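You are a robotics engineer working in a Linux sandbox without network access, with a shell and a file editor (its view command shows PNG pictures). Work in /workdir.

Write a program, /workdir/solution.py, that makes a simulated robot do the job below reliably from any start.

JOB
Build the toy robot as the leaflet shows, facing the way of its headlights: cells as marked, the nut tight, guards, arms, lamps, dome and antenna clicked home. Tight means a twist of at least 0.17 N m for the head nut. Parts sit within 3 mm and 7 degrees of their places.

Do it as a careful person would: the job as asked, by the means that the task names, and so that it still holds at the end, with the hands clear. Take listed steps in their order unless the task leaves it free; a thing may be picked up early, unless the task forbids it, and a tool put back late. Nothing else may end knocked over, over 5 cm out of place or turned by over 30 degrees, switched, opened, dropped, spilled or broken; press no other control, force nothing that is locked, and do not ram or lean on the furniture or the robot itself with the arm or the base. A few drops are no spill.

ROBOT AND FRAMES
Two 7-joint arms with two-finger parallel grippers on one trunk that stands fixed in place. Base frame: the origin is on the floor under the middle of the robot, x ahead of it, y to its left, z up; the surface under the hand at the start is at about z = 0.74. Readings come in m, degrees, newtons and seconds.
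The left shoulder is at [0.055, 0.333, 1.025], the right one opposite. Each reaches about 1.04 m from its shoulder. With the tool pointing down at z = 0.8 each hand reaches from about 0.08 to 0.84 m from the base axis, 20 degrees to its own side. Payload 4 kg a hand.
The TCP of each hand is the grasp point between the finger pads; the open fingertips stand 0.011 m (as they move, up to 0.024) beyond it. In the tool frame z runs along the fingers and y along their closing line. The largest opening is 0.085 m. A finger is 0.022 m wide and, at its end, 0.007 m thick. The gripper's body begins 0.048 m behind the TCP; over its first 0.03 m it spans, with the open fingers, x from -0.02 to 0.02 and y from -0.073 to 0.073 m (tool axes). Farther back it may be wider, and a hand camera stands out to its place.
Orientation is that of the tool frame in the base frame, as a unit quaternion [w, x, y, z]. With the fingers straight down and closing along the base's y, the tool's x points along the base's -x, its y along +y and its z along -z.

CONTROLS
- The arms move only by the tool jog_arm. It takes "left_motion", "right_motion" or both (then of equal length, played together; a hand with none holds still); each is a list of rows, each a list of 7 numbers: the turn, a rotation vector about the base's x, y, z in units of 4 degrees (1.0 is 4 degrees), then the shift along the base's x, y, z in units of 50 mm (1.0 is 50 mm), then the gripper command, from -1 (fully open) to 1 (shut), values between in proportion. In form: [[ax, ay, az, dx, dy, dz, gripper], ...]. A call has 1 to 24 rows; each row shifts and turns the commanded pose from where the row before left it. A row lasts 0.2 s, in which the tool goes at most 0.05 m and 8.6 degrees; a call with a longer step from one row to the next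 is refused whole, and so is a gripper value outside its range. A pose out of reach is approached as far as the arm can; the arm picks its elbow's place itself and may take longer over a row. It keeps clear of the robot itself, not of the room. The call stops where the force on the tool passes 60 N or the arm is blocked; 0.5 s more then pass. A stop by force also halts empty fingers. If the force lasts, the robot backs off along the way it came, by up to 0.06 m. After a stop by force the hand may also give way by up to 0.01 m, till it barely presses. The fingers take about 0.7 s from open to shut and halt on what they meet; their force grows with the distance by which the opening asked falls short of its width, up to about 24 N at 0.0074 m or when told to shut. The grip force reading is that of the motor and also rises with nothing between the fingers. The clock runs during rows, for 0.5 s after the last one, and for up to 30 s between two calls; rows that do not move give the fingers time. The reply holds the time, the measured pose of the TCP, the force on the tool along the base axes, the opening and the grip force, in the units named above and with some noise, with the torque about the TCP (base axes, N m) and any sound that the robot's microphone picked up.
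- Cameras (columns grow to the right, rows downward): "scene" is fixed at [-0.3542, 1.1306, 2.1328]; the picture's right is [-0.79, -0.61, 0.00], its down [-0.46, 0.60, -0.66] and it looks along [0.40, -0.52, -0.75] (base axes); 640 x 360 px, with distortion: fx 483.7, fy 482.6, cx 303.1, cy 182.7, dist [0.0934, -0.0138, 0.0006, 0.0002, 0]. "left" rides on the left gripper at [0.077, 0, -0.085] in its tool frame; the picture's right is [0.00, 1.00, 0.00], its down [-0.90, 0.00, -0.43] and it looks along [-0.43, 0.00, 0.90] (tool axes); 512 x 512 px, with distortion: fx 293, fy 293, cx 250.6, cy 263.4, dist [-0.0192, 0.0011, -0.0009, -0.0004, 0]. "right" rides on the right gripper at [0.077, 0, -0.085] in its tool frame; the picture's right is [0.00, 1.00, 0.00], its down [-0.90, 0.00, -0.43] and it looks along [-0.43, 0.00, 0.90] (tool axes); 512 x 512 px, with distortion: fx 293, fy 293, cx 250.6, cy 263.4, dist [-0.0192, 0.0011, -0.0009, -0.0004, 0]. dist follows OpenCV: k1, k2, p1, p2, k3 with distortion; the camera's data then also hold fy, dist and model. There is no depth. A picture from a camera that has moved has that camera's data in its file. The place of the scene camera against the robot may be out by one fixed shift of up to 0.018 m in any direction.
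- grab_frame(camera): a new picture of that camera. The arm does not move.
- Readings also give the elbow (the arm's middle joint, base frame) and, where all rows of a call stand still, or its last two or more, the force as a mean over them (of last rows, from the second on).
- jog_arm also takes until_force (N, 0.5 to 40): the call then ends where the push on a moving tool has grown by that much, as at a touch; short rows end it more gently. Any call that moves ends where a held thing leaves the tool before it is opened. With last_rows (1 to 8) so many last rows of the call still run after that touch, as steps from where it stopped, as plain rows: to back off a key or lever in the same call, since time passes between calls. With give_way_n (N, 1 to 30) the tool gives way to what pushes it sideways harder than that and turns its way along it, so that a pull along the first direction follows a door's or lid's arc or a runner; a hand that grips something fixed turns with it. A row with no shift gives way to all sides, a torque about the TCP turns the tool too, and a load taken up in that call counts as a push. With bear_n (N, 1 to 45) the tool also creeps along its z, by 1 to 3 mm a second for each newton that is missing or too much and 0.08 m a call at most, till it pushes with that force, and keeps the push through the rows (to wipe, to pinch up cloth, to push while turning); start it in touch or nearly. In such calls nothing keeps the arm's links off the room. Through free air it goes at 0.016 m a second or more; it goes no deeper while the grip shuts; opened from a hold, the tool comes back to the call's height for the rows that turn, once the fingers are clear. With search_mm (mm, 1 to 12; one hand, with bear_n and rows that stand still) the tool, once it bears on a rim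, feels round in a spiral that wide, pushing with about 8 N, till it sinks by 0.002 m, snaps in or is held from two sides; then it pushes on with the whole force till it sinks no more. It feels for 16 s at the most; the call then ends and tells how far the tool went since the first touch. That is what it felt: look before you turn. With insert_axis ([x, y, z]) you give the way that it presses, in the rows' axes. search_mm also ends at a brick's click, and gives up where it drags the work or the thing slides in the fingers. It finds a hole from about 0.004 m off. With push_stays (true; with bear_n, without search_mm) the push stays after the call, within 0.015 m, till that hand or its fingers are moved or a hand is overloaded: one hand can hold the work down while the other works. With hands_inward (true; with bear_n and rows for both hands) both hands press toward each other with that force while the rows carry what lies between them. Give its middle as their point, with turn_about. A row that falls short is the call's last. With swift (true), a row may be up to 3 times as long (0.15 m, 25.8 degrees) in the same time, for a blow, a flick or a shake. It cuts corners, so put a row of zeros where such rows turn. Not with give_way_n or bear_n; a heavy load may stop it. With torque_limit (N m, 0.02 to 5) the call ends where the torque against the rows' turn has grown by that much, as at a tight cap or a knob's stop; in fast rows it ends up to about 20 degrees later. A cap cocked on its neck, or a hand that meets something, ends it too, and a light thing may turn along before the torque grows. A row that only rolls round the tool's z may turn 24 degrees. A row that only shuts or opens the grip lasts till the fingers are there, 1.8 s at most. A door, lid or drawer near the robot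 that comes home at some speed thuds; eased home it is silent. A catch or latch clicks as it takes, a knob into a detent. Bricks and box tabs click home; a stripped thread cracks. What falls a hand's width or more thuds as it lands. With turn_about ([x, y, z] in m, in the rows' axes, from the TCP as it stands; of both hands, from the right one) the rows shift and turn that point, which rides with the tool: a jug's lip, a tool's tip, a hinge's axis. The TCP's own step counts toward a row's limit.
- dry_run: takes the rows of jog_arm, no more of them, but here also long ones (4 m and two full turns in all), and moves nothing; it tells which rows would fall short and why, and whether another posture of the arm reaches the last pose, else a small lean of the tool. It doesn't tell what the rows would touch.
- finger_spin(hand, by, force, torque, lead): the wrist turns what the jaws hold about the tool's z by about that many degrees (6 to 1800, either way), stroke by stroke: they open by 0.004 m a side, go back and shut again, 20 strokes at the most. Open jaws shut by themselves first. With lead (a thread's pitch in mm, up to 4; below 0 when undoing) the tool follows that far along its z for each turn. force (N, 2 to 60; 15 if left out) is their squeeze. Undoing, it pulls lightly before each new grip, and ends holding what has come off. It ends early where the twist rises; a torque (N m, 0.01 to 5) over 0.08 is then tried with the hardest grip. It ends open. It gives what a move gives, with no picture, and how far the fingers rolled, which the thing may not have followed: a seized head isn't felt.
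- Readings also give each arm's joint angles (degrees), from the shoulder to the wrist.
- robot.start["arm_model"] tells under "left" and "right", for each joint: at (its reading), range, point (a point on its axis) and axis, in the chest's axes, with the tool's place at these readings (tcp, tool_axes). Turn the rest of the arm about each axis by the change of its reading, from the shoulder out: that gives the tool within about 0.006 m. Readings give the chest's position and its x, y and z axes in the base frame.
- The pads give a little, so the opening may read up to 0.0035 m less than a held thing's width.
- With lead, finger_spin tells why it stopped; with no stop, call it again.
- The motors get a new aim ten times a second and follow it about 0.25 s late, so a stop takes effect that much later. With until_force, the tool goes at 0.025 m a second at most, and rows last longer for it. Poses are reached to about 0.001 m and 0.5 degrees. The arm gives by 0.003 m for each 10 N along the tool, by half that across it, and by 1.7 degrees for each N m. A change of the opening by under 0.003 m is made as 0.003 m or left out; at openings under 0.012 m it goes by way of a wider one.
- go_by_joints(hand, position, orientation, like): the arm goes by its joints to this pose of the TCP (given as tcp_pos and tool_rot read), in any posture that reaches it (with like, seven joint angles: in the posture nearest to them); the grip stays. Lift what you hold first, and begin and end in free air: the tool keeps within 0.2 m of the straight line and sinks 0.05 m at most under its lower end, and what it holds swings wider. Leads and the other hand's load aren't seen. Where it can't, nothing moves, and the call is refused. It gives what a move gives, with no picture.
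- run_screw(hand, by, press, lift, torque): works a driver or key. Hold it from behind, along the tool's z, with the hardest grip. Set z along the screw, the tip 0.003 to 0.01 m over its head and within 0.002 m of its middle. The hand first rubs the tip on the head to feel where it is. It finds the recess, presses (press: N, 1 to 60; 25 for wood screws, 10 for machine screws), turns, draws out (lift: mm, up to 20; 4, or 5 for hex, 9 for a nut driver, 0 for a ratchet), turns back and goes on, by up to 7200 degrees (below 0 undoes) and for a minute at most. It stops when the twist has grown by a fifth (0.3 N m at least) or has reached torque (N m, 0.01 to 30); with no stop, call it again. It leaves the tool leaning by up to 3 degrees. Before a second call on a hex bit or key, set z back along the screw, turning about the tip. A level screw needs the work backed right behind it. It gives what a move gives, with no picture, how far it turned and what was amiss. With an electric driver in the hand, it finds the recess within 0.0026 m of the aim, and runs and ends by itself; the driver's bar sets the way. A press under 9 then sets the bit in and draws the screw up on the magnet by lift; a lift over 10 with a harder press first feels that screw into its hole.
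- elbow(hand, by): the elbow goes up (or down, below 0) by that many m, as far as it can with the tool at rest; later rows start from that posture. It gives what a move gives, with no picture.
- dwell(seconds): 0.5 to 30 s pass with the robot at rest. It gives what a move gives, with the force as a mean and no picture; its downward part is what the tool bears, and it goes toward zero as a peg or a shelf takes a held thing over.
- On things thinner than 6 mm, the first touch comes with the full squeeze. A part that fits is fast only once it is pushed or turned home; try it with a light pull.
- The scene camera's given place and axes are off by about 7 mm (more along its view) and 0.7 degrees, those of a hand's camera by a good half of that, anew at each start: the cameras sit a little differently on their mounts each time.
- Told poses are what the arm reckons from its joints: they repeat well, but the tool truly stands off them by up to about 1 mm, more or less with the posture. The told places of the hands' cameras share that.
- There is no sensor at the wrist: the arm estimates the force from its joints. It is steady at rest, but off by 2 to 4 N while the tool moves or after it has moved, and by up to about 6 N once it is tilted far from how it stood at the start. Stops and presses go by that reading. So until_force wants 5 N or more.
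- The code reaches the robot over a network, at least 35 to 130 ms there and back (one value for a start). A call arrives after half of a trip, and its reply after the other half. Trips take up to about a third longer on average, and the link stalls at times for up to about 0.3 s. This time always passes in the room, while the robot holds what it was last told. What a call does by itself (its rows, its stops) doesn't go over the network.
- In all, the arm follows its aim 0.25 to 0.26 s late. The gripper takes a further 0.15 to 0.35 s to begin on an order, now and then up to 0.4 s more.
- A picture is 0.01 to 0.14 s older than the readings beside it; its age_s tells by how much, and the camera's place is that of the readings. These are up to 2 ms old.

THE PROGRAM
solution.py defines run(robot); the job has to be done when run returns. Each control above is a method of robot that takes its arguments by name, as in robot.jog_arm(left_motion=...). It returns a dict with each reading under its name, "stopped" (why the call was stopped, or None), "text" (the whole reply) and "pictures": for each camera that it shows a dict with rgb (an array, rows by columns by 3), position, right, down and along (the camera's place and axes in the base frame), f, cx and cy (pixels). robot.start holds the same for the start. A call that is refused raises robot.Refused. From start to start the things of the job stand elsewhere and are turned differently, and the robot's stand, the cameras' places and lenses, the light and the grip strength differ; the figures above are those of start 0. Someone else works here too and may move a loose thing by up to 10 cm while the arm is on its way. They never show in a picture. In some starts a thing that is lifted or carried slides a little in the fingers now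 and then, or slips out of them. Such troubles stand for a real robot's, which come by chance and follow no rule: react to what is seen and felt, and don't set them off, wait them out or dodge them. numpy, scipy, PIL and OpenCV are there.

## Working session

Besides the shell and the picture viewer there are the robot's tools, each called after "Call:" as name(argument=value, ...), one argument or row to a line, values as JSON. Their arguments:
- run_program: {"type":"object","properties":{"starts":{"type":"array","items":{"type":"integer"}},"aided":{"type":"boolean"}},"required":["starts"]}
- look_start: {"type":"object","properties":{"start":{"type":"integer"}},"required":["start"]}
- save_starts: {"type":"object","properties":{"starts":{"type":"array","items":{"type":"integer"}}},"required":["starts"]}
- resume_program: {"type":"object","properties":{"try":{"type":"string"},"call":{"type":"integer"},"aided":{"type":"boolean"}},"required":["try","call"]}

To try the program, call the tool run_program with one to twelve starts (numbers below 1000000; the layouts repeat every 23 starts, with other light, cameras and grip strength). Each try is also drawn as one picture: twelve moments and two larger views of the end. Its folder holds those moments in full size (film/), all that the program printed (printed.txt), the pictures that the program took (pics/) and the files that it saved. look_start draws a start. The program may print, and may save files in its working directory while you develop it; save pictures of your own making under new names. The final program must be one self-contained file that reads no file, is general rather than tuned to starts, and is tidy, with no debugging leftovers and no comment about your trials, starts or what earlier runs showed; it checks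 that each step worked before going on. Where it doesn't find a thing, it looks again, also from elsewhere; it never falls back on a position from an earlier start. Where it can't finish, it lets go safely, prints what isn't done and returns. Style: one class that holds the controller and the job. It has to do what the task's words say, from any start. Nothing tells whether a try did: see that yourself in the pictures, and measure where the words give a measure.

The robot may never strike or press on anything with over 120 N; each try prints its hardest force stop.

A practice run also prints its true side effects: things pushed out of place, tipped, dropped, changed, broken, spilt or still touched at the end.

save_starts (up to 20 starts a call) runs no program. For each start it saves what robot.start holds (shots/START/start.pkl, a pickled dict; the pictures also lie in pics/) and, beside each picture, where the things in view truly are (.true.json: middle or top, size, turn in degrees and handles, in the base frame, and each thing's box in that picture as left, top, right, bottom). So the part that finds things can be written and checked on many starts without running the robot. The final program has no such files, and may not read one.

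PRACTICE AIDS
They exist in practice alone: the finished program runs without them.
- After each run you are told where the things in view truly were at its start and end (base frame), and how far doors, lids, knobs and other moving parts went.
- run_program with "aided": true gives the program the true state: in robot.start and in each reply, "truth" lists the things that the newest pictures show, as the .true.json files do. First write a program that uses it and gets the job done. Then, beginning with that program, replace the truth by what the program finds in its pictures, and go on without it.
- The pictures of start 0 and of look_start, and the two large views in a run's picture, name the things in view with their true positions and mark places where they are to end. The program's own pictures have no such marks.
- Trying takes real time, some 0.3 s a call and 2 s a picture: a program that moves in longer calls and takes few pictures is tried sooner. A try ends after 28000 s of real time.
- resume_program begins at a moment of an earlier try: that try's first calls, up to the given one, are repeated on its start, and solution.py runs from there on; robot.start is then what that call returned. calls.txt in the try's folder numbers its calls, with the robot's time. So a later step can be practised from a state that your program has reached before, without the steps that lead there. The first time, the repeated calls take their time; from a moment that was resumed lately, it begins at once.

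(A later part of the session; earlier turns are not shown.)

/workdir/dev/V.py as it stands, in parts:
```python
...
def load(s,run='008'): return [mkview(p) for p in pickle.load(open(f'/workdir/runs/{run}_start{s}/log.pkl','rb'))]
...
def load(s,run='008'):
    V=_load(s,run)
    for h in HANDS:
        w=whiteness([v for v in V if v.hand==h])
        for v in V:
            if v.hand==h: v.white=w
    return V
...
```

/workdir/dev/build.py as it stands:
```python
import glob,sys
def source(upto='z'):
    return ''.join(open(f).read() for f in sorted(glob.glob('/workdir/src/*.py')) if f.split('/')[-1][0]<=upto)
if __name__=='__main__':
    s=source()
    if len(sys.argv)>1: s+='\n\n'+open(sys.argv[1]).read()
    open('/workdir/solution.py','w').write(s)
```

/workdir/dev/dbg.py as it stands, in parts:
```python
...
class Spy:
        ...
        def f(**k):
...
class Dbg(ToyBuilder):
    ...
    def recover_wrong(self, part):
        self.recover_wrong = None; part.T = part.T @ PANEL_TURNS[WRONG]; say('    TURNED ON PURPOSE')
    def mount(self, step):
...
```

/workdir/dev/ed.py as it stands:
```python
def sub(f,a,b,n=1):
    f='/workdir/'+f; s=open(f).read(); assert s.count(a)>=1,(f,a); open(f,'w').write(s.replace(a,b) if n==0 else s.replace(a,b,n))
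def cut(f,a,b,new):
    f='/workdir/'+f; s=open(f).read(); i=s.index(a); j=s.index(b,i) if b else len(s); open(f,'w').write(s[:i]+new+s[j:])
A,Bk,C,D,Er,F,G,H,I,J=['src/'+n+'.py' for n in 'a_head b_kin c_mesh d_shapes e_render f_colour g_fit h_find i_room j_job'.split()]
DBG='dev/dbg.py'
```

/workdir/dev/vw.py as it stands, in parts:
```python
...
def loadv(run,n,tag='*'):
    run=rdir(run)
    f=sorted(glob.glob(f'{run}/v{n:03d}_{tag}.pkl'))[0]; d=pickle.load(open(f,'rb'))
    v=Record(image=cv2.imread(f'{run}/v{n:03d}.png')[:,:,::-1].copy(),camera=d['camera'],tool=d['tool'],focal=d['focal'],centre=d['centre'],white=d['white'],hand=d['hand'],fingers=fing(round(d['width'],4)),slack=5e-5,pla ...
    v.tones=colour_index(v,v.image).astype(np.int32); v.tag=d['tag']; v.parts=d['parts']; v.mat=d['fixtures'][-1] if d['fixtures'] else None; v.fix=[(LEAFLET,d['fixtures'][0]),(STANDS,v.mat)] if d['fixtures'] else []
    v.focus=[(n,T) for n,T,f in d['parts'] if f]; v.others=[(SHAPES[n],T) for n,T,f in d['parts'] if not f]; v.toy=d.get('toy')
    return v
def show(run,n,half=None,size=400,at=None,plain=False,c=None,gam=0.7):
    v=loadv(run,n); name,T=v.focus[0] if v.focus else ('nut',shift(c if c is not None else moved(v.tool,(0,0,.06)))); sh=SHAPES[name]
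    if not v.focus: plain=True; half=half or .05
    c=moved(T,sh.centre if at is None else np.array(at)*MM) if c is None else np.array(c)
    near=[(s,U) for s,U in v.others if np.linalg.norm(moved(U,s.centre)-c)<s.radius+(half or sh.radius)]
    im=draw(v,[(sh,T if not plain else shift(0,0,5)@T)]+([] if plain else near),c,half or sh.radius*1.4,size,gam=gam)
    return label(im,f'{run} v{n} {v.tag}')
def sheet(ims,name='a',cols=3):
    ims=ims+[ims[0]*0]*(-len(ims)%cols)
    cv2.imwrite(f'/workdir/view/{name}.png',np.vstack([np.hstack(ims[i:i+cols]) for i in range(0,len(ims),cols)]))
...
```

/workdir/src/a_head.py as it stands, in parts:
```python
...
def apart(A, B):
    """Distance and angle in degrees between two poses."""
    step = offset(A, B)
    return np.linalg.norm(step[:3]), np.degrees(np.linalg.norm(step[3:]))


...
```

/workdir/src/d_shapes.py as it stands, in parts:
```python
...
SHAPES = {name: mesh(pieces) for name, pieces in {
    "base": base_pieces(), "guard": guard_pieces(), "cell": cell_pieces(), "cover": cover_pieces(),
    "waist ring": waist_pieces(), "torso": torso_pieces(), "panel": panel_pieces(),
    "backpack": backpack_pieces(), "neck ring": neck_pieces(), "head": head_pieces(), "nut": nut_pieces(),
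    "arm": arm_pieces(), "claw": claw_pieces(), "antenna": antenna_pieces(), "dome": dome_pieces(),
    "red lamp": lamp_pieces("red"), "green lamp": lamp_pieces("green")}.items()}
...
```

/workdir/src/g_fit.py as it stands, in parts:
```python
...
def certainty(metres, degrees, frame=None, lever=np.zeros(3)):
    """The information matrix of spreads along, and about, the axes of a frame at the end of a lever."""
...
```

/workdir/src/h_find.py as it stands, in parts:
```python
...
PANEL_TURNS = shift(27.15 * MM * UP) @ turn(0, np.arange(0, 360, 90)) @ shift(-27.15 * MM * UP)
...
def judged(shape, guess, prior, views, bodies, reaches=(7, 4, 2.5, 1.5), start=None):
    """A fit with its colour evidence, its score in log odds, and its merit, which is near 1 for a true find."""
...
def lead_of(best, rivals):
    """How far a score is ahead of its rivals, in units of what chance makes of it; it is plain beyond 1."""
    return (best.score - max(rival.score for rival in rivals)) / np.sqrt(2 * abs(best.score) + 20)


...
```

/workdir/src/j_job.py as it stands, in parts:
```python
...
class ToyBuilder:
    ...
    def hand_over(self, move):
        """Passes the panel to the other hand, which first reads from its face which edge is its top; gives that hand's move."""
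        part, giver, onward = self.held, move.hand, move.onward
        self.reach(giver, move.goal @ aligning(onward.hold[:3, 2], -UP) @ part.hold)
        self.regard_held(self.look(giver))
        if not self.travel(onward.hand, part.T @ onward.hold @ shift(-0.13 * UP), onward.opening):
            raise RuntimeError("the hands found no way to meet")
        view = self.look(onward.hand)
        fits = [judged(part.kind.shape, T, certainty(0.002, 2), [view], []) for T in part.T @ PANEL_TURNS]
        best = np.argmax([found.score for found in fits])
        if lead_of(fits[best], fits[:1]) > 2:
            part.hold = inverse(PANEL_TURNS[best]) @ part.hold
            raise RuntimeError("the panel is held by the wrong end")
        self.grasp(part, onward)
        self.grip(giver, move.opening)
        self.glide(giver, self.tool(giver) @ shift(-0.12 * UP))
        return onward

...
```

```bash
cd /workdir/dev; for r in 015 016 017; do cut -c1-200 ../runs/${r}_start*/log.txt; done
```

```text
resumed from (np.float64(0.0), '/workdir/runs/013_start120/state_0347.pkl')
== panel  #347 t=548 cpu=2 mb=164
    RECOVER panel [0.35 0.1  0.91]
    TURNED ON PURPOSE
    recovered [0.31 0.09 0.75] merit 1.07
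    study panel
    v46 inspect [-0.2 -0.4 0.2 | 0.1 -0.5 -0.1] m=1.14 lead 0.2 0.2 plain 
  take panel TO HAND right cost 3.4 lean 1/50 open 58 at [0.31 0.09 0.75] up 89->50 tip [ 1.  0. 17.]
    v47 inspect [-0.0 0.1 -0.2 | 0.1 -0.0 0.1] m=1.10 lead 0.5 0.1 plain 
  taken w=52.1/52.0
    v48 held [-2.3 -0.1 -0.7 | -0.6 3.5 -1.0] m=1.10 n=132
    v50 held [0.4 -0.3 0.2 | 0.5 1.5 0.5] m=1.08 n=291
    v50 toy [-0.1 0.4 -0.7 | 0.0 -0.2 -0.1] m=1.07 parent [-0.2 -0.1 -0.2 | -0.1 0.1 0.1] m=0.88
    v51 held [0.1 -0.0 -0.1 | -0.0 0.0 -0.0] m=1.06 n=292
    v51 toy [0.3 0.2 0.5 | 0.0 -0.3 -0.1] m=1.08 parent [-0.2 0.1 -0.3 | 0.1 -0.0 -0.1] m=0.87
  lowered to 15.1 peck [0. 0. 0.] F [-1.5  2.3  0.5]
    v52 toy [-0.4 -0.1 0.3 | -0.1 0.3 0.1] m=0.92 parent [0.1 0.1 0.1 | 0.0 0.1 0.1] m=0.84
  v52 CHECK panel home=True fast=False [-0.1 0.3 1.0 | 0.2 0.8 -0.4] m=1.03 lead 13.2 ev 1289
Traceback (most recent call last):
  File "solution.py", line 2501, in run
    try: left = B.build(); print('LEFT', left)
                ~~~~~~~^^
  File "solution.py", line 2329, in build
    while remaining and self.persist(remaining[0]):
                        ~~~~~~~~~~~~^^^^^^^^^^^^^^
  File "solution.py", line 2425, in persist
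    self.resumed = None; super().persist(step); raise TimeoutError('test done')
                                                ^^^^^^^^^^^^^^^^^^^^^^^^^^^^^^^
TimeoutError: test done

== end t=666
resumed from (np.float64(0.0), '/workdir/runs/013_start132/state_0452.pkl')
== backpack  #452 t=753 cpu=2 mb=164
    study backpack
    UNTANGLE left [ -11.6   56.6  -44.7  124.8   72.   -17.8 -174.6] [ 0.38 -0.04  0.83]
      #456 t=768 go_by_joints {'hand': 'left', 'position': [0.42, 0.29000000000000004, 1.15], 'like': [6.150373587602163, 6.597335293350359, 0.0, 80.39585564831813, -7.527942303665686e-16, 93.00680905
    untangled [ 1.9  6.6 -4.8 80.4  0.5 92.8 -6.8] [0.42 0.29 1.15]
    v55 inspect [1.2 0.3 -0.1 | -0.0 -0.2 -0.3] m=1.15 lead 2.6 plain 
  take backpack right cost 1.3 lean 0/0 open 47 at [ 0.38 -0.05  0.75] up 0->0 tip [-6. -0. 24.]
    v56 inspect [-1.8 0.9 -0.1 | 0.1 0.5 0.3] m=1.16 lead 3.8 4.4 plain 
  taken w=35.9/36.0
    v57 held [-0.4 -0.2 0.3 | 0.2 -0.3 -0.1] m=1.05 n=115
    v57 toy [-0.0 0.3 0.5 | -0.2 -0.1 -0.1] m=1.03 parent [0.3 0.2 0.1 | 0.2 -0.3 0.1] m=0.87
    v58 held [0.5 0.1 -0.4 | 0.0 0.5 -0.0] m=1.03 n=81
    v58 toy [0.3 -0.1 0.1 | 0.1 0.3 -0.1] m=1.01 parent [0.2 -0.1 0.0 | -0.1 -0.2 -0.0] m=0.87
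  lowered to -0.4 peck [0. 0. 0.] F [-0.1  0.1  1.3]
    v59 toy [-0.1 -0.1 -0.3 | 0.0 -0.0 0.0] m=1.02 parent [0.1 -0.0 -0.0 | -0.1 -0.1 -0.0] m=0.87
  v59 CHECK backpack home=True fast=False [0.2 -0.1 -0.3 | 0.3 -0.7 -0.3] m=1.15 lead 7.9 ev 2796
Traceback (most recent call last):
  File "solution.py", line 2501, in run
    try: left = B.build(); print('LEFT', left)
                ~~~~~~~^^
  File "solution.py", line 2329, in build
    while remaining and self.persist(remaining[0]):
                        ~~~~~~~~~~~~^^^^^^^^^^^^^^
  File "solution.py", line 2425, in persist
    self.resumed = None; super().persist(step); raise TimeoutError('test done')
                                                ^^^^^^^^^^^^^^^^^^^^^^^^^^^^^^^
TimeoutError: test done

== end t=834
resumed from (np.float64(0.0), '/workdir/runs/013_start116/state_0708.pkl')
== right claw  #708 t=1281 cpu=3 mb=164
    DRAG claw [ 0.32 -0.27  0.74]
      #718 t=1338 jog_arm {'bear_n': 7}  F=[2.5 0.1 8.1] z=775.9 w=0.0 | 
  !! SETBACK RuntimeError('no hand can fit the right claw as it lies') ['fetch']
== right claw  #719 t=1340 cpu=54 mb=196
    RECOVER claw [ 0.3  -0.25  0.75]
    recovered [ 0.31 -0.27  0.74] merit 1.06
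  take claw left cost 2.5 lean 9/10 open 29 at [ 0.31 -0.27  0.74] up 1->1 tip [-4.  0.  4.]
    v93 inspect [0.9 0.2 -0.0 | -0.2 0.1 0.1] m=0.99 lead 8.8 16.4 plain 
  taken w=18.0/18.0
    v94 held [-0.7 -0.0 -0.3 | -1.2 0.1 -0.2] m=0.86 n=125
    v94 toy [1.3 -0.4 -1.0 | -0.2 -0.1 0.1] m=0.87 parent [0.0 0.2 0.7 | -0.1 -0.2 -0.1] m=0.90
    v95 held [-0.0 0.0 0.0 | 0.1 0.0 -0.4] m=0.80 n=126
    v95 toy [-0.1 0.1 0.1 | 0.1 0.2 0.2] m=0.87 parent [-0.2 0.1 0.2 | -0.0 -0.2 -0.1] m=0.93
  lowered to 0.4 peck [0. 0. 0.] F [-1.3  0.4  3.3]
    v96 toy [-0.1 -0.2 -0.1 | -0.0 0.0 -0.0] m=0.87 parent [-0.0 0.0 -0.1 | -0.1 0.1 -0.1] m=0.93
  v96 CHECK right claw home=True fast=False [0.0 -0.1 0.2 | -0.1 0.1 0.0] m=0.92 lead 7.1 ev 1581
Traceback (most recent call last):
  File "solution.py", line 2501, in run
    try: left = B.build(); print('LEFT', left)
                ~~~~~~~^^
  File "solution.py", line 2329, in build
    while remaining and self.persist(remaining[0]):
                        ~~~~~~~~~~~~^^^^^^^^^^^^^^
  File "solution.py", line 2425, in persist
    self.resumed = None; super().persist(step); raise TimeoutError('test done')
                                                ^^^^^^^^^^^^^^^^^^^^^^^^^^^^^^^
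TimeoutError: test done

== end t=1424
```

```bash
cd /workdir/dev; python - <<'E'
from ed import *
sub(DBG,"part.T = part.T @ PANEL_TURNS[WRONG]; say","good = [T for n, T, f in pickle.load(open('/workdir/runs/015_start120/v047_inspect.pkl', 'rb'))['parts'] if f][0]; part.T = min(part.T @ PANEL_TURNS, key=lambda T: apart(T, good)[1]) @ PANEL_TURNS[WRONG]; say")
E
python build.py dbg.py; cat > h13.py <<'E'
from vw import *
v=loadv('015_start120',49); name,T=v.focus[0]
fits=[judged(SHAPES['panel'],U,certainty(.002,2),[v],[]) for U in T@PANEL_TURNS]
print([(round(f.score),round(f.merit,2)) for f in fits],[round(lead_of(fits[0],[f]),1) for f in fits])
sheet([show('015_start120',n) for n in (47,48,49,50)],cols=4)
E
./py h13.py
```

```text
[(176, np.float64(0.88)), (111, np.float64(0.72)), (105, np.float64(0.68)), (111, np.float64(0.72))] [np.float64(0.0), np.float64(3.4), np.float64(3.7), np.float64(3.4)]
```

View /workdir/view/a.png

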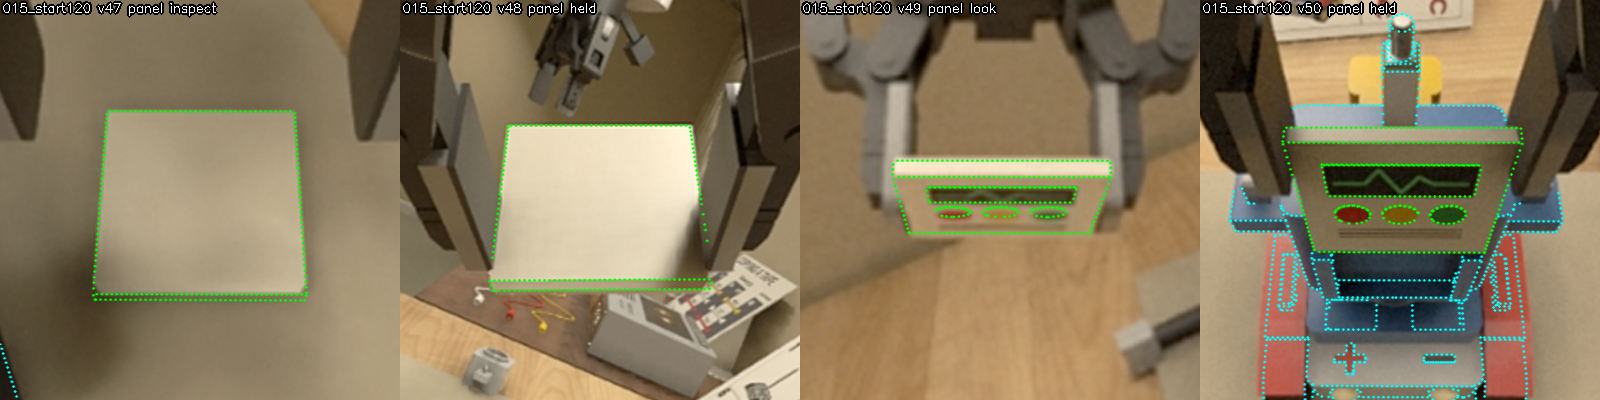

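```bash
cd /workdir/dev; python - <<'E'
from ed import *
sub(J,"fits[:1]) > 2:","fits[:1]) > 1.5:")
E
python build.py dbg.py
```

```text
(no output)
```

Call:
resume_program(
  try="013_start120",
  call=347,
  aided=true,
)

```text
start 120: the program ran to its end; ended at 735 s after 112 calls; force stops 0; side effects: none; picture: runs/018_start120/film.png
truly, at the start (base frame, m): robot drive base middle [0.418, 0.04, 0.857], turned -90.0 degrees; round cell middle [0.526, 0.36, 0.759], turned -179.0 degrees; round cell middle [0.45, 0.332, 0.761], turned -155.0 degrees; battery cover middle [0.359, 0.469, 0.765], turned -149.0 degrees; waist ring middle [0.242, 0.46, 0.757], turned -136.0 degrees; robot torso middle [0.424, 0.238, 0.782], turned 24.0 degrees; chest panel middle [0.273, 0.2, 0.775], turned -90.0 degrees; robot backpack middle [0.343, -0.239, 0.773], turned 160.0 degrees; neck ring middle [0.538, -0.015, 0.746], turned 35.0 degrees; robot head middle [0.463, 0.487, 0.767], turned -95.0 degrees; robot claw middle [0.233, -0.161, 0.752], turned 11.0 degrees; robot claw middle [0.24, -0.242, 0.754], turned 108.0 degrees; track guard middle [0.331, -0.083, 0.754], turned 122.0 degrees; track guard middle [0.377, -0.35, 0.754], turned -172.0 degrees; head nut middle [0.222, 0.311, 0.749], turned -82.0 degrees; robot arm middle [0.531, -0.154, 0.755], turned -3.0 degrees
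truly, at the end (base frame, m): robot drive base middle [0.418, 0.041, 0.857], turned -90.0 degrees; battery cover middle [0.418, 0.041, 0.805], turned -90.0 degrees; robot torso middle [0.418, 0.041, 0.874], turned -90.0 degrees; chest panel middle [0.393, 0.041, 0.879], turned -90.0 degrees; robot backpack middle [0.456, 0.041, 0.877], turned -90.0 degrees; neck ring middle [0.538, -0.015, 0.746], turned 35.0 degrees; robot head middle [0.463, 0.487, 0.767], turned -95.0 degrees; robot claw middle [0.233, -0.161, 0.752], turned 12.0 degrees; robot claw middle [0.24, -0.241, 0.754], turned 108.0 degrees; track guard middle [0.418, -0.016, 0.795], turned -90.0 degrees; track guard middle [0.418, 0.098, 0.795], turned -90.0 degrees; head nut middle [0.222, 0.311, 0.749], turned -82.0 degrees; robot arm middle [0.531, -0.154, 0.755], turned -2.0 degrees; red ear lamp middle [0.29, -0.256, 0.755], turned 27.0 degrees; robot arm middle [0.493, -0.288, 0.759], turned -84.0 degrees; green ear lamp middle [0.269, 0.255, 0.755], turned 74.0 degrees
panel: the panel is held by the wrong end
EXC panel TimeoutError('test done')
t=735 cpu=13
```

```bash
cd /workdir/dev; cut -c1-200 ../runs/018_start*/log.txt | grep -v "^  *File\|~~\|\^\^"
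```

```text
resumed from (np.float64(0.0), '/workdir/runs/013_start120/state_0347.pkl')
== panel  #347 t=548 cpu=1 mb=164
    RECOVER panel [0.35 0.1  0.91]
    TURNED ON PURPOSE
    recovered [0.29 0.04 0.75] merit 1.09
    study panel
    v46 inspect [-0.1 0.2 0.2 | 0.2 -0.6 -0.1] m=1.15 lead 0.2 0.0 plain 
  take panel TO HAND right cost 3.2 lean 1/50 open 63 at [0.29 0.04 0.75] up 91->50 tip [ 1. -0.  7.]
    v47 inspect [-0.2 -0.8 -0.9 | 0.2 -0.1 0.1] m=1.14 lead 0.8 0.1 plain 
  taken w=52.1/52.0
    v48 held [-0.4 0.1 0.6 | -0.5 1.8 -0.4] m=1.01 n=114
  !! SETBACK RuntimeError('the panel is held by the wrong end') ['fetch', 'hand_over']
== panel  #386 t=615 cpu=7 mb=203
  SET DOWN panel [0.39 0.23 0.75]
    v50 held [-0.2 -0.0 0.5 | 0.2 -0.1 0.1] m=1.07 n=156
    v51 inspect [-0.5 0.5 1.7 | -0.1 2.3 -0.6] m=1.10 lead 0.0 plain 
  take panel TO HAND right cost 3.0 lean 2/50 open 58 at [0.39 0.23 0.75] up 92->50 tip [ 1. -0.  7.]
    v52 inspect [-1.6 -0.0 -2.8 | 0.1 -3.3 0.0] m=1.12 lead 0.1 0.1 plain 
  taken w=52.1/52.0
    v53 held [0.6 -0.3 0.5 | -0.2 1.2 -1.0] m=1.09 n=119
    v55 held [-1.0 -0.3 -0.6 | 0.5 -2.6 -0.3] m=1.08 n=286
    v55 toy [-0.4 0.5 -0.7 | 0.0 -0.2 -0.1] m=1.08 parent [-0.1 -0.1 -0.2 | -0.1 0.1 0.1] m=0.89
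    v56 held [0.1 0.0 -0.2 | -0.0 -0.2 -0.0] m=1.04 n=286
    v56 toy [0.5 0.2 0.4 | -0.0 -0.3 -0.0] m=1.09 parent [-0.3 0.1 -0.3 | 0.0 0.1 0.1] m=0.86
  lowered to 15.8 peck [0. 0. 0.] F [-1.8  1.1  2.2]
    v57 toy [0.2 -0.1 0.5 | -0.1 0.2 -0.0] m=0.92 parent [0.1 0.2 0.1 | 0.1 -0.2 0.1] m=0.83
  v57 CHECK panel home=True fast=False [0.2 -0.1 1.3 | 0.0 1.0 0.1] m=1.06 lead 6.3 ev 1320
Traceback (most recent call last):
TimeoutError: test done

== end t=735
```

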